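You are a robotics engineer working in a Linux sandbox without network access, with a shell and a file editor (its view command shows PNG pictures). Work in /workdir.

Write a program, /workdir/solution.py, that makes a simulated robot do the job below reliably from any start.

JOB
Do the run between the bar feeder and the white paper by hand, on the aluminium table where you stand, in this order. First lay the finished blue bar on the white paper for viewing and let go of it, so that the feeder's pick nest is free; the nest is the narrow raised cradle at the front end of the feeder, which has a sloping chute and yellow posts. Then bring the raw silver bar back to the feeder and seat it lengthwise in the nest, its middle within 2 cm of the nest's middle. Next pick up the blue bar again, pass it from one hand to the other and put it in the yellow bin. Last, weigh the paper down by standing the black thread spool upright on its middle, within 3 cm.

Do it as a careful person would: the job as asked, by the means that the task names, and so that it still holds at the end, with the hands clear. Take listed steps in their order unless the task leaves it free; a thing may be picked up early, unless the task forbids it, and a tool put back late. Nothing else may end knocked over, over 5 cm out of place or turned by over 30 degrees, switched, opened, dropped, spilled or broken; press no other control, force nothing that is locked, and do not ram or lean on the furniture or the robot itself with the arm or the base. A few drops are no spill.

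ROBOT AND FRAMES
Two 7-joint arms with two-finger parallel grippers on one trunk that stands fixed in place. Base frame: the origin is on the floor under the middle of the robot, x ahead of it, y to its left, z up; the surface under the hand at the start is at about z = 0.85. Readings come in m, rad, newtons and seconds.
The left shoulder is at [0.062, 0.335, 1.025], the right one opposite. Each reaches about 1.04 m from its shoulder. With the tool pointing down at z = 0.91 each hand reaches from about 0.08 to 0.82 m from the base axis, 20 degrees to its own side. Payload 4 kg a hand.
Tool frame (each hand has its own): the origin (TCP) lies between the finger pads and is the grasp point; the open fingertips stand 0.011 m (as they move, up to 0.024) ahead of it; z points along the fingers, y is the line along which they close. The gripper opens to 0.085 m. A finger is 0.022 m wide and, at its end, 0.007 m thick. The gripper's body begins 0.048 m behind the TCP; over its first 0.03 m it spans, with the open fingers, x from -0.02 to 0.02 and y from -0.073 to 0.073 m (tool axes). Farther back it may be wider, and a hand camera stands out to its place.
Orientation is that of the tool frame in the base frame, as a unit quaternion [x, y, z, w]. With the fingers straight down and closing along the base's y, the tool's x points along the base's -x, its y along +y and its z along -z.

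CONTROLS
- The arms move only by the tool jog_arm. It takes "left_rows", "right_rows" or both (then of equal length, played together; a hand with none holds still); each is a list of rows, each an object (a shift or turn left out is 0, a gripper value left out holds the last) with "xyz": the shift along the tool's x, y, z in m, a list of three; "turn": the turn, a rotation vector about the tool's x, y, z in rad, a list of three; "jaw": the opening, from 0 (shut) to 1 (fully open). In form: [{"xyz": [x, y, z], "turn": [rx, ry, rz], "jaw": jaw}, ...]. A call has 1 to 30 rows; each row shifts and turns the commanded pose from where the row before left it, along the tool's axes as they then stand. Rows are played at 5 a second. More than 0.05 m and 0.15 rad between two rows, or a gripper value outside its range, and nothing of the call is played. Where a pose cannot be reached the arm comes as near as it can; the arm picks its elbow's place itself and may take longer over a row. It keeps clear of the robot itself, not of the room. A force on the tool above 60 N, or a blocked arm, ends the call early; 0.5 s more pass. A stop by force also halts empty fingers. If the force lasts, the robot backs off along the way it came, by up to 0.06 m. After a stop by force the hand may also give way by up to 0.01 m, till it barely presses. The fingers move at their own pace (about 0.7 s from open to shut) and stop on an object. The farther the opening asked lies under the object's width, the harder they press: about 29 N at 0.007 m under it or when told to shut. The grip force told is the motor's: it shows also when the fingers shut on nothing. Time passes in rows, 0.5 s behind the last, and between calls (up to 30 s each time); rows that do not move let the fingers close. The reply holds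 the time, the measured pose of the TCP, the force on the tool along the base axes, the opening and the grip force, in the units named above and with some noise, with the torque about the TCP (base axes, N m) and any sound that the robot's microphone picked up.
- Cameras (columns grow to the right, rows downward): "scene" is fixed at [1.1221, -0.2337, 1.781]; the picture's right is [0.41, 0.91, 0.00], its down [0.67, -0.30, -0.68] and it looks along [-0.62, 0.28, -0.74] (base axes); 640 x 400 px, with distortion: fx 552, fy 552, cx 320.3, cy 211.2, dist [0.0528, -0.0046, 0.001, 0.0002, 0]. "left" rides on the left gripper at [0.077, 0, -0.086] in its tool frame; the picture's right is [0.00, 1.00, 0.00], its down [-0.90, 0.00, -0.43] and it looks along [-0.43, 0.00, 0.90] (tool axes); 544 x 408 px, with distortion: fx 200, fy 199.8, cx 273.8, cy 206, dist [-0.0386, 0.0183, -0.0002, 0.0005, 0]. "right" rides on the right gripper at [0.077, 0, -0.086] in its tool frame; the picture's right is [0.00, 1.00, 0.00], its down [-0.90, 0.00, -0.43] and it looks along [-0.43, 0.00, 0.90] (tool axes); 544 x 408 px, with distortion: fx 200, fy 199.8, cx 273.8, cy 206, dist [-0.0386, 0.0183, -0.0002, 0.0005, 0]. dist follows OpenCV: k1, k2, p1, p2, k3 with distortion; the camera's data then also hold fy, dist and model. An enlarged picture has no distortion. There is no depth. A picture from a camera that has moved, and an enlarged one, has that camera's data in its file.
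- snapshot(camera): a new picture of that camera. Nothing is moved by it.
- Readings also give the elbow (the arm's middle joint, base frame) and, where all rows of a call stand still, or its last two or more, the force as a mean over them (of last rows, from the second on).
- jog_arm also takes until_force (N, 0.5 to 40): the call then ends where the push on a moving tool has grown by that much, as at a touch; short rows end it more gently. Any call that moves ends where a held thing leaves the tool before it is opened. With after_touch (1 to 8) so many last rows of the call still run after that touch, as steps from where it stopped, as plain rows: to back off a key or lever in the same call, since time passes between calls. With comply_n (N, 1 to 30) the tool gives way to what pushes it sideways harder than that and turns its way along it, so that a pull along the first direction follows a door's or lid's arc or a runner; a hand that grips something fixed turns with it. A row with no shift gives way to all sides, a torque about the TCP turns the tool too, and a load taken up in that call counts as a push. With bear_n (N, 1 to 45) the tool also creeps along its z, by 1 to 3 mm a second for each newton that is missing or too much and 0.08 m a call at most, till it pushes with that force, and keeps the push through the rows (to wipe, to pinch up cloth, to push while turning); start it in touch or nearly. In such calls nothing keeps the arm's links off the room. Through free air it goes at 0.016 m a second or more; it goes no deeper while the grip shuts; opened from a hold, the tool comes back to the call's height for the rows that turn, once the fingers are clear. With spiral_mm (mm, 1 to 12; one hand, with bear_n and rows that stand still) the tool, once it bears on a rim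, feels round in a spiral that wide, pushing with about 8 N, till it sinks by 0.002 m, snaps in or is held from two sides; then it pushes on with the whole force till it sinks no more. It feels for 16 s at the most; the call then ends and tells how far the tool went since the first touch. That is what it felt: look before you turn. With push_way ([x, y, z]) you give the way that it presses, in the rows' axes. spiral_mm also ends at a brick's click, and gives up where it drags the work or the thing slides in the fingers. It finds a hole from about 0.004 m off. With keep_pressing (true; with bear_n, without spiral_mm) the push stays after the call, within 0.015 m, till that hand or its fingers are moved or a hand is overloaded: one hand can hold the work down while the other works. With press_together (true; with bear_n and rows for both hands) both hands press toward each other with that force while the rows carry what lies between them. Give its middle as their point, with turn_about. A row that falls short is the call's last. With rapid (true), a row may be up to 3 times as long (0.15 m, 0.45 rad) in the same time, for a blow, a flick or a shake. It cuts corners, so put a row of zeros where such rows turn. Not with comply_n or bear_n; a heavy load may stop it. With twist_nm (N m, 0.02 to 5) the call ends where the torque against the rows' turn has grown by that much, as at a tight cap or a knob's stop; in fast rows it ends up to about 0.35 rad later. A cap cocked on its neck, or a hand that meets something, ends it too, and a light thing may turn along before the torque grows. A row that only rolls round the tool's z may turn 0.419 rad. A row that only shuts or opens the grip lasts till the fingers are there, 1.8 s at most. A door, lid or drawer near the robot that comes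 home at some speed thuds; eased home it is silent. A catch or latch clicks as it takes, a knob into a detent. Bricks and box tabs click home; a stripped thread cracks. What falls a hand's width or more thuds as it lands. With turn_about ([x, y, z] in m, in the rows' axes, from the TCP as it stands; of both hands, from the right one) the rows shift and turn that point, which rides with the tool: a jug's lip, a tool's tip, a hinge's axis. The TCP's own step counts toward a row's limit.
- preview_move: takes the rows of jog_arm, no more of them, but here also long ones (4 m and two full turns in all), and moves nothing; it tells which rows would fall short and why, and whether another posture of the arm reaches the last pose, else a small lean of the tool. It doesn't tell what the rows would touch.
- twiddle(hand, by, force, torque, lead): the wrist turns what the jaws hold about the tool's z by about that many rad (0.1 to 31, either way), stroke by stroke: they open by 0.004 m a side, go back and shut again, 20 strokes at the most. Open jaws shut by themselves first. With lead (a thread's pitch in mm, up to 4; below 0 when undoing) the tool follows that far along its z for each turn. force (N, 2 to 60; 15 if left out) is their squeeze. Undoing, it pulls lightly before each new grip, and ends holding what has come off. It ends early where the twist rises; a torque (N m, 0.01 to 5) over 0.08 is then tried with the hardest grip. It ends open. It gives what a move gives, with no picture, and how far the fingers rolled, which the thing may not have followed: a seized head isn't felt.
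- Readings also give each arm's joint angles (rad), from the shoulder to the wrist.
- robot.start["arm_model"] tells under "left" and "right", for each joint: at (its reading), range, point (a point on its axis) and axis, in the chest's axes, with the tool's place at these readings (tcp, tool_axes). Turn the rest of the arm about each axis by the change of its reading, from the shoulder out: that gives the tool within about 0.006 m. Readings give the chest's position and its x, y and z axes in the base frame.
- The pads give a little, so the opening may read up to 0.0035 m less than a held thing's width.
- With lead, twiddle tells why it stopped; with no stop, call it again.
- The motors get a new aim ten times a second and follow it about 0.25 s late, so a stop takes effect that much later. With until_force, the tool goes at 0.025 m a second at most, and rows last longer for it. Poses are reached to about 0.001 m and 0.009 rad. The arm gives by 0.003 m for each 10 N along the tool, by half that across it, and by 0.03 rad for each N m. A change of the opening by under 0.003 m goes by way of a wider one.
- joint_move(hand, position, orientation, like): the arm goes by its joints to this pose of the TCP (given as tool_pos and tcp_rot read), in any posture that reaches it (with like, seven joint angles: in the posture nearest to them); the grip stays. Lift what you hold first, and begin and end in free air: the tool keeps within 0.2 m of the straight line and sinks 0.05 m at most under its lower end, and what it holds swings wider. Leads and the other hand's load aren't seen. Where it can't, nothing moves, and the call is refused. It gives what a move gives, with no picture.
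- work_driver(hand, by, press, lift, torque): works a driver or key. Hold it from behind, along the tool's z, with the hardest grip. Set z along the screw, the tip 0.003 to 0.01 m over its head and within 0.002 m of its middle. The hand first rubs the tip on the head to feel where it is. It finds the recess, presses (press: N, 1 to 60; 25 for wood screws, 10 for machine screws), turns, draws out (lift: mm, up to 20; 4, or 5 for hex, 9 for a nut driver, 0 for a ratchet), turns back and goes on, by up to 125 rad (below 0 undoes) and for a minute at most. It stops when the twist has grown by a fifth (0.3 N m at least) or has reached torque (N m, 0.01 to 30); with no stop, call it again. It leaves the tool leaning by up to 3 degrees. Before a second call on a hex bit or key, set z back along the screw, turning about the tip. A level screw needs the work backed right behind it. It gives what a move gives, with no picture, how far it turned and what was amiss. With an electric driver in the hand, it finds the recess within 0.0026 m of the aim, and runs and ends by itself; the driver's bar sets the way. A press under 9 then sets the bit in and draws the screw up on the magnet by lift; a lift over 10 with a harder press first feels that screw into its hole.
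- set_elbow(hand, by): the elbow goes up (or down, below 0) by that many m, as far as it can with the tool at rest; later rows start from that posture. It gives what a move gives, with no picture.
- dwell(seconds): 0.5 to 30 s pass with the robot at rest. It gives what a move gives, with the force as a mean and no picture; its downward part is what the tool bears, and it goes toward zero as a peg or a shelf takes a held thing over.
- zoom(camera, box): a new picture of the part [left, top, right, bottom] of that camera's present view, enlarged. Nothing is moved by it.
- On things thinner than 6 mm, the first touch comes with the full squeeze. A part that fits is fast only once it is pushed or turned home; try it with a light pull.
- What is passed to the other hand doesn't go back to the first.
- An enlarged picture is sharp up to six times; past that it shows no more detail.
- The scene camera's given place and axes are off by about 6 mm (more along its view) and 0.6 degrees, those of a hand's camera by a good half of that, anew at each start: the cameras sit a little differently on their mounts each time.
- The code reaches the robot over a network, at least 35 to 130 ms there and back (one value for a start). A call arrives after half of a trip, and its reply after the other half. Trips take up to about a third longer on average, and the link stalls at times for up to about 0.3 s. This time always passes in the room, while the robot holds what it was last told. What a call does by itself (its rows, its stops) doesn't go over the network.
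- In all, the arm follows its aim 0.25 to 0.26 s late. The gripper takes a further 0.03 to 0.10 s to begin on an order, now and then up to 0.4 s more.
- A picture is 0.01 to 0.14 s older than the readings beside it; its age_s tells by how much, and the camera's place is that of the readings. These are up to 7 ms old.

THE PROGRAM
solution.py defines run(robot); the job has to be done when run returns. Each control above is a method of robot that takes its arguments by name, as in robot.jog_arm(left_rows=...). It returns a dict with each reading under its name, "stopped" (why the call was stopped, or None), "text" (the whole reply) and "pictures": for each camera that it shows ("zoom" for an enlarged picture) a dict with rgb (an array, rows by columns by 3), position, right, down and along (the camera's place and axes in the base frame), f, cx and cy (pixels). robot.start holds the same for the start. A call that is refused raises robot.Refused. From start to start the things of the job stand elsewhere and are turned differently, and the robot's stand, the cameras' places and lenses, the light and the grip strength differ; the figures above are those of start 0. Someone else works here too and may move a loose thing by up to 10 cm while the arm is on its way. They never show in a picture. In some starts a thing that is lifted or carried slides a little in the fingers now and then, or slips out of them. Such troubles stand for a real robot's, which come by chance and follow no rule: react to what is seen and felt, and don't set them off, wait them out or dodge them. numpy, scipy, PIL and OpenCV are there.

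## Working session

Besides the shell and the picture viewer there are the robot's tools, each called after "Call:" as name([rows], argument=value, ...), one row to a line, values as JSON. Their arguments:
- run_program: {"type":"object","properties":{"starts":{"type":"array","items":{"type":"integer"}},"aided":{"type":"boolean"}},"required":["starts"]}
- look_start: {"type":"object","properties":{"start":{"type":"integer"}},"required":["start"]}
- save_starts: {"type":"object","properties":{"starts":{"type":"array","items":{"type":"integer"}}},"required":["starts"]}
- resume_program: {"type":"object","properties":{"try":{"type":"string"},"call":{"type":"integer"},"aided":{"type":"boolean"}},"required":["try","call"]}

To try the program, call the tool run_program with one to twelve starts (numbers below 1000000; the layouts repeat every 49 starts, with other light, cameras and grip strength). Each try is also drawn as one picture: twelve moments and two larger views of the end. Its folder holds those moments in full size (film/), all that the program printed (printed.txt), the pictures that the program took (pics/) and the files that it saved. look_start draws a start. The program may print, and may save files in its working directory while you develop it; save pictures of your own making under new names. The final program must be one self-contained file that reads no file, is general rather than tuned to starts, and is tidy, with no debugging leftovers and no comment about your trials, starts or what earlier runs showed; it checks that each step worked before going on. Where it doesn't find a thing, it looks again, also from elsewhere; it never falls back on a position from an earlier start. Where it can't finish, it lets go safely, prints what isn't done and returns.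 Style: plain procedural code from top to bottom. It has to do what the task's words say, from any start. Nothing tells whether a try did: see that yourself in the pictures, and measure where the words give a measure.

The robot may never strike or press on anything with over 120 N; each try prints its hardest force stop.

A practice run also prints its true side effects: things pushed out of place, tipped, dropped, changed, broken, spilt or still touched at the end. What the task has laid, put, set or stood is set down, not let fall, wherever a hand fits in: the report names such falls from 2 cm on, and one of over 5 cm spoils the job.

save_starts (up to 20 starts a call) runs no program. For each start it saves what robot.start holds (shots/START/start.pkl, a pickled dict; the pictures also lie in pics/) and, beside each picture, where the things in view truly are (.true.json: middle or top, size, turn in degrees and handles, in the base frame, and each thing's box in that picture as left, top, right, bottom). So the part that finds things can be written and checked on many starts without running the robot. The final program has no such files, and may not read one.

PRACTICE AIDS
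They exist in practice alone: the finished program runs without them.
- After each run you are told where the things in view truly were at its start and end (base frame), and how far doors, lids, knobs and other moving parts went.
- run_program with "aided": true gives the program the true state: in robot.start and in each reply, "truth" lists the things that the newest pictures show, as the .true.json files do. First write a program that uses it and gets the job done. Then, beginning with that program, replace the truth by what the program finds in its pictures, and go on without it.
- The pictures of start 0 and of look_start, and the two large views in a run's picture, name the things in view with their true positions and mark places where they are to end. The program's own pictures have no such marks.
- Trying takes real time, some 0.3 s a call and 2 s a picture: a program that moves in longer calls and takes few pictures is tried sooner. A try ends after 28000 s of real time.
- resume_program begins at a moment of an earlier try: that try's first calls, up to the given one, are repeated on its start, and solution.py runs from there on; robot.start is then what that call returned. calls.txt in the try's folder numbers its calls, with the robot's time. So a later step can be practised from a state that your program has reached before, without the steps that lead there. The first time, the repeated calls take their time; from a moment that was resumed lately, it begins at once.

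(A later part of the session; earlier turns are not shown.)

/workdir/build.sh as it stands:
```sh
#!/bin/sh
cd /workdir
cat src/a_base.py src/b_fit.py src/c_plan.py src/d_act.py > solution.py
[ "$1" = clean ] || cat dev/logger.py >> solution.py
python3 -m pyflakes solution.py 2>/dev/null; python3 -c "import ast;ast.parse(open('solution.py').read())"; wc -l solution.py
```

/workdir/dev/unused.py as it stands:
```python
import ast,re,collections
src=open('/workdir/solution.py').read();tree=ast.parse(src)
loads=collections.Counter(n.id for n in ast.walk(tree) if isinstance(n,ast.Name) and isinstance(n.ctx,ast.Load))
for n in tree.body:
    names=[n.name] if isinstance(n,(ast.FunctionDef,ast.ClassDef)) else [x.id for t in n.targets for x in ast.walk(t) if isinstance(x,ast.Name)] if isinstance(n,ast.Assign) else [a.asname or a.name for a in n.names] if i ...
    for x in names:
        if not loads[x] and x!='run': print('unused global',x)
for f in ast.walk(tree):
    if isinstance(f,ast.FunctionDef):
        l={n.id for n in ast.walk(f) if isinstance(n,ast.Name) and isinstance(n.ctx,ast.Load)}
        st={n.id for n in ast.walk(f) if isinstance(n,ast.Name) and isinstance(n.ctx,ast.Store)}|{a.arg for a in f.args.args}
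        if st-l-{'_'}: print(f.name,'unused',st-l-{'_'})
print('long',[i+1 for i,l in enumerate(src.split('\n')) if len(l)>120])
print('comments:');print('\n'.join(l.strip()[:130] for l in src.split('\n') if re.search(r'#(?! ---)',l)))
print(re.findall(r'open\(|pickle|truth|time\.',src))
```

Call:
run_program(starts=[99,101,103,108,240,83,84,85,86,87,88,122], aided=false)

```text
start 99: the program ran to its end; ended at 457 s after 173 calls; force stops 0; side effects: none; picture: runs/026_start99/film.png
truly, at the start (base frame, m): finished anodised bar middle [0.86, 0.033, 0.862], turned 115.0 degrees; sheet of paper middle [0.818, -0.148, 0.85]; raw aluminium bar middle [0.579, 0.006, 0.862], turned -90.0 degrees; bar feeder middle [1.118, 0.282, 0.981], turned -90.0 degrees; done bin top [0.579, -0.519, 0.854], turned -96.0 degrees; thread spool middle [0.589, 0.393, 0.895], turned -69.0 degrees; part-used thread spool middle [0.539, 0.13, 0.895], turned -90.0 degrees
truly, at the end (base frame, m): finished anodised bar middle [0.577, -0.523, 0.866], turned -50.0 degrees; sheet of paper middle [0.816, -0.147, 0.85]; raw aluminium bar middle [0.915, 0.187, 0.926], turned -90.0 degrees; bar feeder middle [1.118, 0.282, 0.981], turned -90.0 degrees; done bin top [0.579, -0.519, 0.854], turned -96.0 degrees; thread spool middle [0.817, -0.148, 0.895], turned 171.0 degrees; yellow parts bin middle [0.579, -0.519, 0.912], turned -96.0 degrees; part-used thread spool middle [0.539, 0.13, 0.895], turned -90.0 degrees; main switch middle [0.37, 0.33, 0.748], turned to 90.0 degrees (shut 0.0, open 90.0)
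truly, parts that move: feeder ram slides from 0 (shut) to 124 (open) mm: 0 at the start, 0 to 0 on the way, 0 at the end; main switch turns from 0 (shut) to 90 (open) degrees: 90 at the start, 90 to 90 on the way, 90 at the end
107 Trouble: the blue bar slipped out of the right hand.
real 1369 s, calls 174, robot time 457

start 101: the program ran to its end; ended at 635 s after 247 calls; force stops 0; side effects: none; picture: runs/026_start101/film.png
truly, at the start (base frame, m): finished anodised bar middle [0.859, 0.141, 0.862], turned 77.0 degrees; sheet of paper middle [0.818, -0.148, 0.85]; raw aluminium bar middle [0.619, 0.085, 0.862], turned -90.0 degrees; bar feeder middle [1.118, 0.282, 0.981], turned -90.0 degrees; done bin top [0.862, -0.489, 0.854], turned 168.0 degrees; thread spool middle [0.589, 0.397, 0.895], turned 10.0 degrees; part-used thread spool middle [0.57, 0.162, 0.895], turned -90.0 degrees
truly, at the end (base frame, m): finished anodised bar middle [0.866, -0.432, 0.866], turned 134.0 degrees; sheet of paper middle [0.819, -0.148, 0.85]; raw aluminium bar middle [0.912, 0.187, 0.926], turned -90.0 degrees; bar feeder middle [1.118, 0.282, 0.981], turned -90.0 degrees; done bin top [0.86, -0.488, 0.854], turned 169.0 degrees; thread spool middle [0.818, -0.149, 0.895], turned -95.0 degrees; part-used thread spool middle [0.57, 0.162, 0.895], turned -90.0 degrees; main switch middle [0.37, 0.33, 0.748], turned to 90.0 degrees (shut 0.0, open 90.0)
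truly, parts that move: feeder ram slides from 0 (shut) to 124 (open) mm: 0 at the start, 0 to 0 on the way, 0 at the end; main switch turns from 0 (shut) to 90 (open) degrees: 90 at the start, 90 to 90 on the way, 90 at the end
49 Trouble: the blue bar slipped out of the left hand.
69 Trouble: the blue bar slipped out of the left hand.
115 Trouble: the raw bar slipped out of the left hand.
162 Trouble: the blue bar slipped out of the left hand.
212 Trouble: the blue bar slipped out of the right hand.
218 The blue bar lies in the bin where the fingers can't take it again.
real 1688 s, calls 248, robot time 635

start 103: the program ran to its end; ended at 536 s after 210 calls; force stops 0; side effects: none; picture: runs/026_start103/film.png
truly, at the start (base frame, m): finished anodised bar middle [0.889, 0.033, 0.862], turned 107.0 degrees; sheet of paper middle [0.818, -0.148, 0.85]; raw aluminium bar middle [0.715, 0.026, 0.862], turned -90.0 degrees; bar feeder middle [1.118, 0.282, 0.981], turned -90.0 degrees; done bin top [0.846, -0.443, 0.854], turned -66.0 degrees; thread spool middle [0.758, 0.409, 0.895], turned 89.0 degrees; part-used thread spool middle [0.593, 0.13, 0.895], turned -90.0 degrees
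truly, at the end (base frame, m): finished anodised bar middle [0.849, -0.462, 0.866], turned 125.0 degrees; sheet of paper middle [0.816, -0.156, 0.85]; raw aluminium bar middle [0.915, 0.187, 0.926], turned -90.0 degrees; bar feeder middle [1.118, 0.282, 0.981], turned -90.0 degrees; done bin top [0.846, -0.443, 0.854], turned -66.0 degrees; thread spool middle [0.817, -0.158, 0.895], turned -35.0 degrees; part-used thread spool middle [0.593, 0.13, 0.895], turned -90.0 degrees; main switch middle [0.37, 0.33, 0.748], turned to 90.0 degrees (shut 0.0, open 90.0)
truly, parts that move: feeder ram slides from 0 (shut) to 124 (open) mm: 0 at the start, 0 to 0 on the way, 0 at the end; main switch turns from 0 (shut) to 90 (open) degrees: 90 at the start, 90 to 90 on the way, 90 at the end
104 Trouble: the blue bar slipped out of the left hand.
142 Trouble: the blue bar slipped out of the right hand.
real 1570 s, calls 211, robot time 536

start 108: the program ran to its end; ended at 399 s after 154 calls; force stops 0; side effects: none; picture: runs/026_start108/film.png
truly, at the start (base frame, m): finished anodised bar middle [0.955, 0.134, 0.862], turned -95.0 degrees; sheet of paper middle [0.818, -0.148, 0.85]; raw aluminium bar middle [0.64, 0.04, 0.862], turned -90.0 degrees; bar feeder middle [1.118, 0.282, 0.981], turned -90.0 degrees; done bin top [0.581, -0.222, 0.854], turned 83.0 degrees; thread spool middle [0.738, 0.339, 0.895], turned 126.0 degrees; part-used thread spool middle [0.488, 0.13, 0.895], turned -90.0 degrees; yellow parts bin middle [0.581, -0.222, 0.912], turned 83.0 degrees
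truly, at the end (base frame, m): finished anodised bar middle [0.579, -0.225, 0.866], turned -128.0 degrees; sheet of paper middle [0.817, -0.149, 0.85]; raw aluminium bar middle [0.915, 0.187, 0.926], turned -90.0 degrees; bar feeder middle [1.118, 0.282, 0.981], turned -90.0 degrees; done bin top [0.581, -0.222, 0.854], turned 83.0 degrees; thread spool middle [0.816, -0.149, 0.895], turned 35.0 degrees; part-used thread spool middle [0.488, 0.13, 0.895], turned -90.0 degrees; yellow parts bin middle [0.581, -0.222, 0.912], turned 83.0 degrees; main switch middle [0.37, 0.33, 0.748], turned to 90.0 degrees (shut 0.0, open 90.0)
truly, parts that move: feeder ram slides from 0 (shut) to 124 (open) mm: 0 at the start, 0 to 0 on the way, 0 at the end; main switch turns from 0 (shut) to 90 (open) degrees: 90 at the start, 90 to 90 on the way, 90 at the end
real 1185 s, calls 155, robot time 399

start 240: the program ran to its end; ended at 481 s after 176 calls; force stops 0; side effects: none; picture: runs/026_start240/film.png
truly, at the start (base frame, m): finished anodised bar middle [0.759, 0.211, 0.862], turned 154.0 degrees; sheet of paper middle [0.668, -0.198, 0.85]; raw aluminium bar middle [0.681, -0.039, 0.862], turned -90.0 degrees; bar feeder middle [0.968, 0.232, 0.981], turned -90.0 degrees; done bin top [0.413, -0.591, 0.854], turned 14.0 degrees; thread spool middle [0.439, 0.362, 0.895], turned -20.0 degrees; part-used thread spool middle [0.42, 0.112, 0.895], turned -90.0 degrees
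truly, at the end (base frame, m): finished anodised bar middle [0.411, -0.589, 0.866], turned -58.0 degrees; sheet of paper middle [0.668, -0.198, 0.85]; raw aluminium bar middle [0.767, 0.137, 0.926], turned -90.0 degrees; bar feeder middle [0.968, 0.232, 0.981], turned -90.0 degrees; done bin top [0.413, -0.591, 0.854], turned 14.0 degrees; thread spool middle [0.671, -0.198, 0.895], turned -136.0 degrees; yellow parts bin middle [0.413, -0.591, 0.912], turned 14.0 degrees; part-used thread spool middle [0.42, 0.112, 0.895], turned -90.0 degrees
truly, parts that move: feeder ram slides from 0 (shut) to 124 (open) mm: 0 at the start, 0 to 0 on the way, 0 at the end; main switch turns from 0 (shut) to 90 (open) degrees: 90 at the start, 90 to 90 on the way, 90 at the end
60 Trouble: the left arm can't get there.
real 1448 s, calls 177, robot time 481

start 83: the program ran to its end; ended at 471 s after 176 calls; force stops 0; side effects: none; picture: runs/026_start83/film.png
truly, at the start (base frame, m): finished anodised bar middle [0.811, 0.187, 0.926], turned -90.0 degrees; sheet of paper middle [0.718, -0.148, 0.85]; raw aluminium bar middle [0.47, -0.001, 0.862], turned -90.0 degrees; bar feeder middle [1.018, 0.282, 0.981], turned -90.0 degrees; done bin top [0.479, -0.525, 0.854], turned -47.0 degrees; thread spool middle [0.552, 0.173, 0.895], turned -100.0 degrees; part-used thread spool middle [0.405, 0.13, 0.895], turned -90.0 degrees
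truly, at the end (base frame, m): finished anodised bar middle [0.483, -0.529, 0.866], turned 82.0 degrees; sheet of paper middle [0.719, -0.148, 0.85]; raw aluminium bar middle [0.815, 0.187, 0.926], turned -90.0 degrees; bar feeder middle [1.018, 0.282, 0.981], turned -90.0 degrees; done bin top [0.479, -0.525, 0.854], turned -47.0 degrees; thread spool middle [0.719, -0.147, 0.895], turned 175.0 degrees; yellow parts bin middle [0.479, -0.525, 0.912], turned -47.0 degrees; part-used thread spool middle [0.405, 0.13, 0.895], turned -90.0 degrees
truly, parts that move: feeder ram slides from 0 (shut) to 124 (open) mm: 0 at the start, 0 to 0 on the way, 0 at the end; main switch turns from 0 (shut) to 90 (open) degrees: 90 at the start, 90 to 90 on the way, 90 at the end
140 Trouble: the black spool has been moved.
real 1347 s, calls 177, robot time 471

start 84: the program ran to its end; ended at 435 s after 160 calls; force stops 0; side effects: none; picture: runs/026_start84/film.png
truly, at the start (base frame, m): finished anodised bar middle [0.824, 0.183, 0.862], turned -92.0 degrees; sheet of paper middle [0.718, -0.098, 0.85]; raw aluminium bar middle [0.54, 0.027, 0.862], turned -90.0 degrees; bar feeder middle [1.018, 0.332, 0.981], turned -90.0 degrees; done bin top [0.612, -0.486, 0.854], turned -169.0 degrees; thread spool middle [0.577, 0.224, 0.895], turned 40.0 degrees; part-used thread spool middle [0.424, 0.18, 0.895], turned -90.0 degrees
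truly, at the end (base frame, m): finished anodised bar middle [0.614, -0.486, 0.866], turned -49.0 degrees; sheet of paper middle [0.718, -0.098, 0.85]; raw aluminium bar middle [0.818, 0.237, 0.926], turned -90.0 degrees; bar feeder middle [1.018, 0.332, 0.981], turned -90.0 degrees; done bin top [0.612, -0.486, 0.854], turned -169.0 degrees; thread spool middle [0.717, -0.093, 0.895], turned -75.0 degrees; part-used thread spool middle [0.424, 0.18, 0.895], turned -90.0 degrees; yellow parts bin middle [0.612, -0.486, 0.912], turned -169.0 degrees
truly, parts that move: feeder ram slides from 0 (shut) to 124 (open) mm: 0 at the start, 0 to 0 on the way, 0 at the end
real 1317 s, calls 161, robot time 435

start 85: the program ran to its end; ended at 464 s after 164 calls; force stops 0; side effects: none; picture: runs/026_start85/film.png
truly, at the start (base frame, m): finished anodised bar middle [0.649, 0.374, 0.862], turned -92.0 degrees; sheet of paper middle [0.568, 0.102, 0.85]; raw aluminium bar middle [0.378, 0.215, 0.862], turned -90.0 degrees; bar feeder middle [0.868, 0.532, 0.981], turned -90.0 degrees; done bin top [0.441, -0.214, 0.854], turned 57.0 degrees; thread spool middle [0.447, 0.446, 0.895], turned -27.0 degrees; part-used thread spool middle [0.296, 0.38, 0.895], turned -90.0 degrees; yellow parts bin middle [0.441, -0.214, 0.912], turned 57.0 degrees
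truly, at the end (base frame, m): finished anodised bar middle [0.442, -0.21, 0.866], turned -23.0 degrees; sheet of paper middle [0.568, 0.102, 0.85]; raw aluminium bar middle [0.669, 0.437, 0.926], turned -90.0 degrees; bar feeder middle [0.868, 0.532, 0.981], turned -90.0 degrees; done bin top [0.441, -0.214, 0.854], turned 57.0 degrees; thread spool middle [0.567, 0.101, 0.895], turned -57.0 degrees; yellow parts bin middle [0.441, -0.214, 0.912], turned 57.0 degrees; part-used thread spool middle [0.296, 0.38, 0.895], turned -90.0 degrees; desk computer middle [0.673, -0.575, 1.074], turned -90.0 degrees; power lead middle [0.486, -0.551, 0.836]; computer plug middle [0.28, -0.55, 0.838], turned -90.0 degrees
truly, parts that move: feeder ram slides from 0 (shut) to 124 (open) mm: 0 at the start, 0 to 0 on the way, 0 at the end; main switch turns from 0 (shut) to 90 (open) degrees: 90 at the start, 90 to 90 on the way, 90 at the end
real 1358 s, calls 165, robot time 464

start 86: the program ran to its end; ended at 588 s after 235 calls; force stops 0; side effects: none; picture: runs/026_start86/film.png
truly, at the start (base frame, m): finished anodised bar middle [0.81, 0.068, 0.862], turned -52.0 degrees; sheet of paper middle [0.718, -0.148, 0.85]; raw aluminium bar middle [0.668, 0.058, 0.862], turned -90.0 degrees; bar feeder middle [1.018, 0.282, 0.981], turned -90.0 degrees; done bin top [0.626, -0.402, 0.854], turned -109.0 degrees; thread spool middle [0.656, 0.371, 0.895], turned -121.0 degrees; part-used thread spool middle [0.47, 0.155, 0.895], turned -90.0 degrees
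truly, at the end (base frame, m): finished anodised bar middle [0.631, -0.391, 0.866], turned 38.0 degrees; sheet of paper middle [0.718, -0.158, 0.85]; raw aluminium bar middle [0.818, 0.187, 0.926], turned -90.0 degrees; bar feeder middle [1.018, 0.282, 0.981], turned -90.0 degrees; done bin top [0.626, -0.402, 0.854], turned -109.0 degrees; thread spool middle [0.718, -0.155, 0.895], turned 156.0 degrees; part-used thread spool middle [0.47, 0.155, 0.895], turned -90.0 degrees; yellow parts bin middle [0.626, -0.402, 0.912], turned -109.0 degrees
truly, parts that move: feeder ram slides from 0 (shut) to 124 (open) mm: 0 at the start, 0 to 0 on the way, 0 at the end
50 Trouble: the blue bar slipped out of the left hand.
99 Trouble: the raw bar slipped out of the left hand.
160 Trouble: the blue bar slipped out of the right hand.
178 Trouble: the blue bar slipped out of the right hand.
real 1661 s, calls 236, robot time 588

start 87: the program ran to its end; ended at 558 s after 199 calls; force stops 0; side effects: none; picture: runs/026_start87/film.png
truly, at the start (base frame, m): finished anodised bar middle [0.761, 0.287, 0.926], turned -90.0 degrees; sheet of paper middle [0.668, -0.048, 0.85]; raw aluminium bar middle [0.414, 0.105, 0.862], turned -90.0 degrees; bar feeder middle [0.968, 0.382, 0.981], turned -90.0 degrees; done bin top [0.414, -0.377, 0.854], turned -133.0 degrees; thread spool middle [0.525, 0.282, 0.895], turned -60.0 degrees; part-used thread spool middle [0.356, 0.23, 0.895], turned -90.0 degrees; yellow parts bin middle [0.414, -0.377, 0.912], turned -133.0 degrees
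truly, at the end (base frame, m): finished anodised bar middle [0.414, -0.378, 0.866], turned 91.0 degrees; sheet of paper middle [0.668, -0.045, 0.85]; raw aluminium bar middle [0.774, 0.287, 0.926], turned -90.0 degrees; bar feeder middle [0.968, 0.382, 0.981], turned -90.0 degrees; done bin top [0.414, -0.377, 0.854], turned -133.0 degrees; thread spool middle [0.668, -0.034, 0.895], turned -131.0 degrees; yellow parts bin middle [0.414, -0.377, 0.912], turned -133.0 degrees; part-used thread spool middle [0.356, 0.23, 0.895], turned -90.0 degrees; computer plug middle [0.38, -0.7, 0.838], turned -90.0 degrees
truly, parts that move: feeder ram slides from 0 (shut) to 124 (open) mm: 0 at the start, 0 to 0 on the way, 0 at the end; main switch turns from 0 (shut) to 90 (open) degrees: 90 at the start, 90 to 90 on the way, 90 at the end
91 Trouble: the raw bar slipped out of the left hand.
110 Trouble: the raw bar slipped out of the left hand.
real 1575 s, calls 200, robot time 558

start 88: the program ran to its end; ended at 417 s after 153 calls; force stops 0; side effects: none; picture: runs/026_start88/film.png
truly, at the start (base frame, m): finished anodised bar middle [0.835, 0.142, 0.862], turned 116.0 degrees; sheet of paper middle [0.718, -0.098, 0.85]; raw aluminium bar middle [0.434, 0.07, 0.862], turned -90.0 degrees; bar feeder middle [1.018, 0.332, 0.981], turned -90.0 degrees; done bin top [0.511, -0.441, 0.854], turned 163.0 degrees; thread spool middle [0.595, 0.214, 0.895], turned 32.0 degrees; part-used thread spool middle [0.379, 0.18, 0.895], turned -90.0 degrees
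truly, at the end (base frame, m): finished anodised bar middle [0.51, -0.44, 0.866], turned 14.0 degrees; sheet of paper middle [0.717, -0.099, 0.85]; raw aluminium bar middle [0.818, 0.237, 0.926], turned -90.0 degrees; bar feeder middle [1.018, 0.332, 0.981], turned -90.0 degrees; done bin top [0.511, -0.441, 0.854], turned 163.0 degrees; thread spool middle [0.717, -0.1, 0.895], turned 61.0 degrees; yellow parts bin middle [0.511, -0.441, 0.912], turned 163.0 degrees; part-used thread spool middle [0.379, 0.18, 0.895], turned -90.0 degrees
truly, parts that move: feeder ram slides from 0 (shut) to 124 (open) mm: 0 at the start, 0 to 0 on the way, 0 at the end; main switch turns from 0 (shut) to 90 (open) degrees: 90 at the start, 90 to 90 on the way, 90 at the end
real 1197 s, calls 154, robot time 417

start 122: the program ran to its end; ended at 836 s after 346 calls; force stops 0; side effects: none; picture: runs/026_start122/film.png
truly, at the start (base frame, m): finished anodised bar middle [0.892, 0.26, 0.862], turned -167.0 degrees; sheet of paper middle [0.818, 0.052, 0.85]; raw aluminium bar middle [0.587, 0.15, 0.862], turned -90.0 degrees; bar feeder middle [1.117, 0.482, 0.981], turned -90.0 degrees; done bin top [0.588, -0.386, 0.854], turned -88.0 degrees; thread spool middle [0.81, 0.511, 0.895], turned -149.0 degrees
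truly, at the end (base frame, m): finished anodised bar middle [0.587, -0.374, 0.866], turned 132.0 degrees; sheet of paper middle [0.816, 0.051, 0.85]; raw aluminium bar middle [0.918, 0.387, 0.926], turned -90.0 degrees; bar feeder middle [1.117, 0.482, 0.981], turned -90.0 degrees; done bin top [0.588, -0.386, 0.854], turned -88.0 degrees; thread spool middle [0.816, 0.052, 0.895], turned 137.0 degrees; part-used thread spool middle [0.57, 0.362, 0.895], turned -90.0 degrees; yellow parts bin middle [0.588, -0.386, 0.912], turned -88.0 degrees; computer plug middle [0.53, -0.6, 0.838], turned -90.0 degrees
truly, parts that move: feeder ram slides from 0 (shut) to 124 (open) mm: 0 at the start, 0 to 0 on the way, 0 at the end
66 Trouble: the blue bar slipped out of the left hand.
101 Trouble: the blue bar slipped out of the left hand.
165 Trouble: the blue bar slipped out of the left hand.
181 Trouble: the blue bar slipped out of the left hand.
204 Trouble: the blue bar has slid in the fingers.
218 Trouble: the blue bar slipped out of the right hand.
291 Trouble: the black spool slipped out of the left hand.
309 Trouble: the black spool slipped out of the left hand.
real 2036 s, calls 347, robot time 836
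```

```bash
cd /workdir/dev; cat f1.txt | cut -c1-300; pgrep -f stress.py; grep -h "put raw bar nest\|measure raw bar x1" ../runs/026_start{99,101,103,108,122}/events.txt | cut -c1-100; grep -h "pick \|Trouble" ../runs/026_start103/events.txt | cut -c1-120
```

```text
44 2 blac[0.39 0.38] raw [0.61 0.01] 68s c99 q3 1.4 elb 8 ELBOW13 lay_blue_bar_on_paper/pick/creep | ELBOW13 lay_blue_bar_on_paper/put
44 9 blac[0.39 0.28] raw [ 0.63 -0.02] 106s c100 q3 1.4 elb 9 ELBOW13 lay_blue_bar_on_paper/pick/creep | ELBOW13 lay_blue_bar_on_paper/put
44 10 blac[0.53 0.37] blue[0.69 0.23] 364s c97 q3 1.9 elb 9 
44 11 blac[0.44 0.3 ] raw [0.66 0.01] blue[0.72 0.24] 209s c95 q3 2.1 elb 6 
44 12 blac[0.48 0.31] raw [0.68 0.05] blue[0.68 0.21] 222s c96 q3 2.2 elb 5 
44 13 blac[0.37 0.36] 260s c104 q3 1.4 elb 12 ELBOW12 lay_blue_bar_on_paper/pick/creep | ELBOW12 lay_blue_bar_on_paper/put
44 14 blac[0.49 0.36] blue[0.66 0.21] 153s c96 q3 2.2 elb 7 
44 15 blac[0.42 0.3 ] blue[0.73 0.24] 100s c94 q3 1.9 elb 6 
44 16 blac[0.5  0.31] 97s c99 q3 1.4 elb 10 ELBOW12 lay_blue_bar_on_paper/pick/creep | ELBOW12 lay_blue_bar_on_paper/put
1 2 blac[0.66 0.39] blue[0.79 0.03] 41s c89 q3 0.8 elb 0 
3 2 blac[0.6  0.34] 58s c100 q3 0.8 elb 0 raw >clear:p-7a8
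5 2 blac[0.8  0.38] raw [0.74 0.09] 53s c103 q3 0.8 elb 1 raw >clear:p-15a0
10 2 blac[0.72 0.26] blue[1.01 0.07] 42s c90 q3 0.7 elb 1 
21 2 blac[0.47 0.18] blue[0.76 0.07] 44s c92 q3 0.6 elb 0 
29 2 blac[0.57 0.33] 44s c90 q3 0.8 elb 1 
30 2 blac[0.59 0.3 ] raw [0.57 0.12] 44s c90 q3 0.8 elb 1 
31 2 blac[0.56 0.22] raw [0.47 0.09] blue[0.6  0.08] 58s c90 q3 0.9 elb 0 
47 2 blac[0.49 0.08] raw [ 0.45 -0.12] 70s c92 q3 1.1 elb 1 
34 2 blac[0.57 0.11] 60s c90 q3 0.7 elb 0 
37 2 blac[0.61 0.38] blue[0.85 0.06] 37s c88 q3 0.5 elb 0 
14 1 blac[0.64 0.3 ] blue[0.63 0.18] 39s c88 q3 0.6 elb 0 
16 1 blac[0.49 0.42] raw [0.43 0.04] 47s c89 q3 1.3 elb 0 
9912
65 measure raw bar x1 [0.578 0.006 0.862] sc 0.53
81 put raw bar nest True 1.4 [0.0, -0.1, -0.5]
84 measure raw bar x1 [0.915 0.187 0.926] sc 0.59
107 measure raw bar x1 [0.618 0.085 0.862] sc 0.65
132 measure raw bar x1 [0.698 0.242 0.862] sc 0.57
148 put raw bar nest True 1.3 [0.3, -0.7, -0.9]
151 measure raw bar x1 [0.911 0.186 0.927] sc 0.59
68 measure raw bar x1 [0.715 0.026 0.862] sc 0.52
81 put raw bar nest True 15.5 [-1.1, -0.8, -0.9]
87 put raw bar nest True -0.1 [-0.3, -0.8, 0.2]
90 measure raw bar x1 [0.915 0.186 0.927] sc 0.53
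66 measure raw bar x1 [0.639 0.04  0.862] sc 0.52
81 put raw bar nest True 0.3 [0.5, -1.0, -0.5]
84 measure raw bar x1 [0.913 0.185 0.927] sc 0.53
137 measure raw bar x1 [0.587 0.15  0.862] sc 0.56
151 put raw bar nest True 0.1 [0.1, -0.3, -1.0]
154 measure raw bar x1 [0.918 0.387 0.926] sc 0.58
40 pick blue bar by left for paper: p-53 a0.0 h6.8 op 52 in [0. 0. 1.] out [0. 0. 1.]
64 pick raw bar by left for nest: p-45 a0.0 h8.8 op 52 in [0. 0. 1.] out [0. 0. 1.]
90 pick blue bar by left for other hand: p-45 a-32.0 h6.8 op 52 in [0. 0. 1.] out [0. 0. 1.]
104 Trouble: the blue bar slipped out of the left hand.
116 pick blue bar by left for other hand: p-38 a-32.0 h6.6 op 52 in [0. 0. 1.] out [0. 0. 1.]
142 Trouble: the blue bar slipped out of the right hand.
156 pick blue bar by right for bin: p-30 a16.0 h6.2 op 52 in [0. 0. 1.] out [0. 0. 1.]
188 pick black spool by left for paper: p-53 a11.1 h9.5 op 85 in [0. 0. 1.] out [0. 0. 1.]
```

View /workdir/runs/026_start101/film.png

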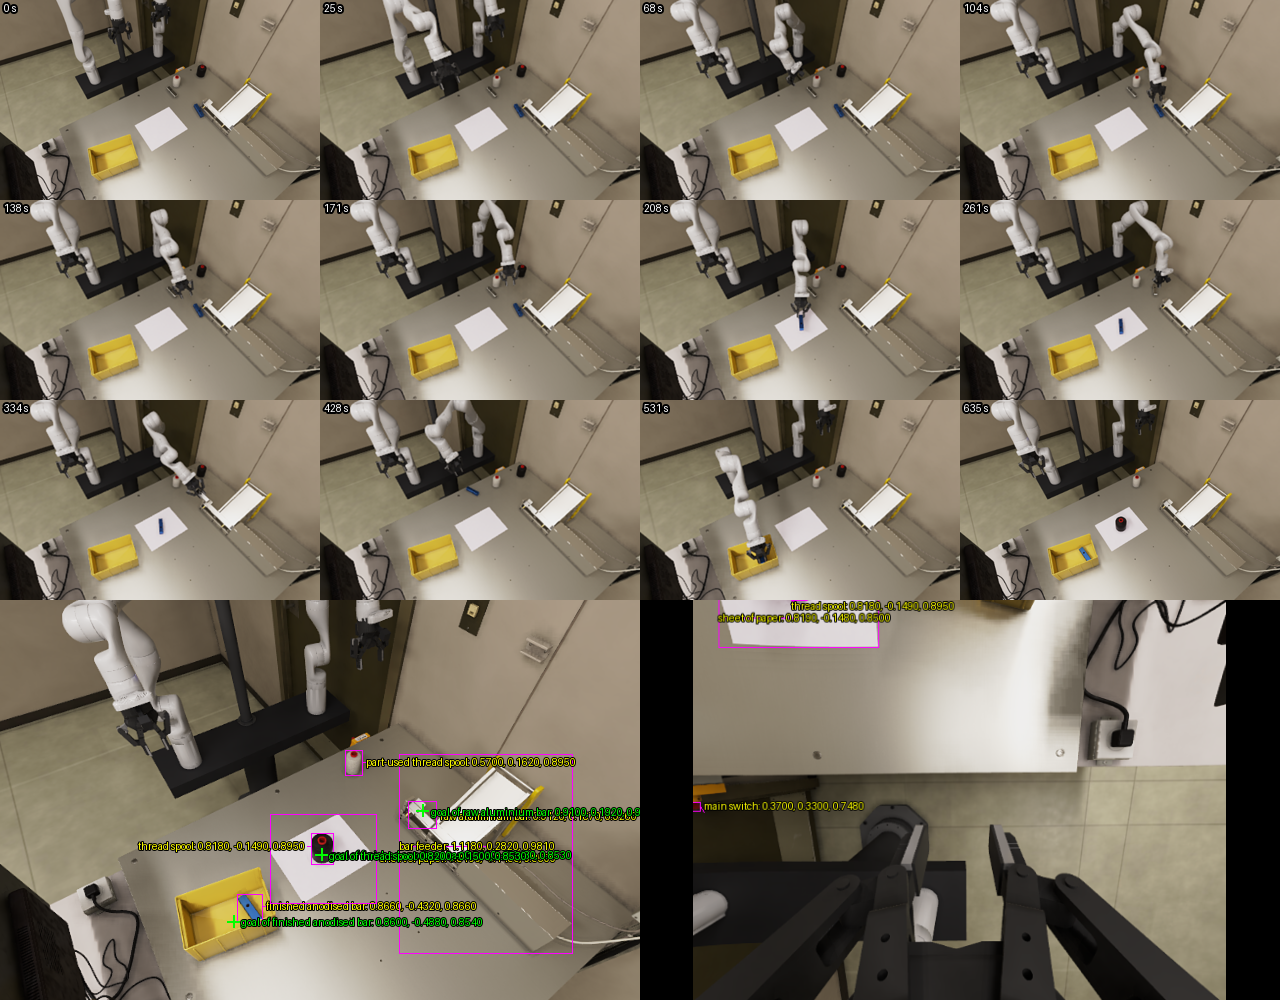

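```bash
cd /workdir && cp -r src dev/src_bak_026 && ./build.sh clean && python3 dev/unused.py | grep -v "^#\|^PINCH\|^FULL_SPAN"; md5sum solution.py; diff dev/src_bak_022/a_base.py src/a_base.py; diff dev/src_bak_022/c_plan.py src/c_plan.py; diff dev/src_bak_022/d_act.py src/d_act.py
```

```text
1716 solution.py
long []
comments:
if place == "nest":  # the chute's wall, uphill, is met sooner than the lip, downhill
[]
c2899040d8fa19841959dca52bc255c1  solution.py
55c55
<     "room wall": (-900, 900, 311, 400, -900, 900),
---
>     "room wall": (-1500, 900, 311, 1500, -900, 900),
285a286,292
> def upper_arm(way):
>     """From the shoulder to the elbow at its highest, given the way from the shoulder to the wrist."""
>     span = np.linalg.norm(way, axis=-1, keepdims=True)
>     along = np.clip((span ** 2 + UPPER_ARM ** 2 - FOREARM ** 2) / (2 * span), 0, UPPER_ARM)
>     return unit(way) * along + unit(UP - unit(way) * unit(way)[..., 2:]) * np.sqrt(UPPER_ARM ** 2 - along ** 2)
> 
> 
289,293c296
<     span = np.linalg.norm(way, axis=-1, keepdims=True)
<     along = np.clip((span ** 2 + UPPER_ARM ** 2 - FOREARM ** 2) / (2 * span), 0, UPPER_ARM)
<     raised = unit(UP - unit(way) * unit(way)[..., 2:])
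<     elbow = unit(way) * along + raised * np.sqrt(UPPER_ARM ** 2 - along ** 2)
<     forearm, fingers = unit(way - elbow), poses[..., :3, 2]
---
>     span, forearm, fingers = np.linalg.norm(way, axis=-1), unit(way - upper_arm(way)), poses[..., :3, 2]
297c300
<     load = np.stack([1 + (span[..., 0] - FULL_SPAN) / 0.038, (0.36 - span[..., 0]) / 0.07, (bend - 1.8) / 0.2,
---
>     load = np.stack([1 + (span - FULL_SPAN) / 0.038, (0.36 - span) / 0.07, (bend - 1.8) / 0.2,
303a307,321
> def awkwardness(world, hand, poses):
>     """The strain, and more where even a raised elbow comes near the wall, or where the arm has failed to get to.
> 
>     An upper arm that leans back from the wrist may lean that far toward the wall on the way there.
>     """
>     costs, wrists = strain(hand, poses), wrist_of(poses)
>     if "feeder" in world["things"]:
>         wall = part_solids(world["things"]["feeder"], [FEEDER_LEVEL["room wall"]])[0]
>         way = (wrists - SHOULDER[hand]).reshape(-1, 3)
>         arm = upper_arm(way)
>         gap = distance_to(wall, SHOULDER[hand] + arm) + np.minimum(np.sum(arm[:, :2] * unit(way[:, :2]), 1), 0)
>         costs += (np.maximum(ARM_RADIUS + 0.035 - gap.reshape(costs.shape), 0) / 0.025) ** 2
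>     return costs + sum(1.0 * (np.linalg.norm(wrists - wrist, axis=-1) < 0.06) for wrist in world["dead ends"])
> 
> 
443c461
<     """What the program knows: readings, the poses of things, which are measured, grips, and spots used to regrip."""
---
>     """What the program knows: readings, things' poses, which are measured, grips, spots used, places not reached."""
446c464
<             "things": {}, "measured": set(), "held": {}, "spots": [], "passed": False}
---
>             "things": {}, "measured": set(), "held": {}, "spots": [], "dead ends": [], "passed": False}
74,76c74,76
<     """Poses in which the thing may be left at this place, and their costs; in the bin also with one end first."""
<     things, solids = world["things"], obstacles(world, name)
<     height, tilts = resting_height(name), (0, -0.1, 0.1, -0.2, 0.2) if place == "bin" and hand in world["held"] else [0]
---
>     """Poses in which the thing may be left at this place, and their costs; a held bar may also come one end first."""
>     things, solids, height = world["things"], obstacles(world, name), resting_height(name)
>     tilts = np.array([0, -0.1, 0.1, -0.2, 0.2] if place in ("bin", "nest") and hand in world["held"] else [0])
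78,79c78,80
<         along, flip = grid(np.array([3, 7, 11]) * MM, (0, np.pi))
<         return seat_of(things["feeder"]) @ flat_pose(along, 1.6 * MM, 0.0, flip), (along / 0.012) ** 2
---
>         along, flip, tilt = grid(np.array([3, 7, 11]) * MM, (0, np.pi), tilts / 4)
>         goals = flat_pose(along, 1.6 * MM, BAR[0] * np.abs(tilt), flip) @ make_pose(rotation=about("y", tilt))
>         return seat_of(things["feeder"]) @ goals, (along / 0.012) ** 2 + (tilt / 0.06) ** 2
101c102
<         return hand_cost(poses, RELEASE[name], solids) + np.minimum(strain(hand, raised), 2)
---
>         return hand_cost(poses, RELEASE[name], solids) + np.minimum(awkwardness(world, hand, raised), 2)
157c158
<     reach = face_costs[:, None] + grip_costs + strain(hand, poses)
---
>     reach = face_costs[:, None] + grip_costs + awkwardness(world, hand, poses)
252c253
<         cost = 0.01 * len(path) + 0.03 * np.minimum(strain(hand, path), 10).sum()
---
>         cost = 0.01 * len(path) + 0.03 * np.minimum(awkwardness(world, hand, path), 10).sum()
266a268
>     world["dead ends"].append(wrist_of(goal))
284c286
<     costs = np.where(off_aim < 0.35, 8 * off_aim ** 2, np.inf) + strain(hand, poses) + 2 * (farther - 1)
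---
>     costs = np.where(off_aim < 0.35, 8 * off_aim ** 2, np.inf) + awkwardness(world, hand, poses) + 2 * (farther - 1)
64c64
<     for leg in range(6):
---
>     for leg in range(8):
77a78
>     world["dead ends"].append(wrist_of(goal))
```

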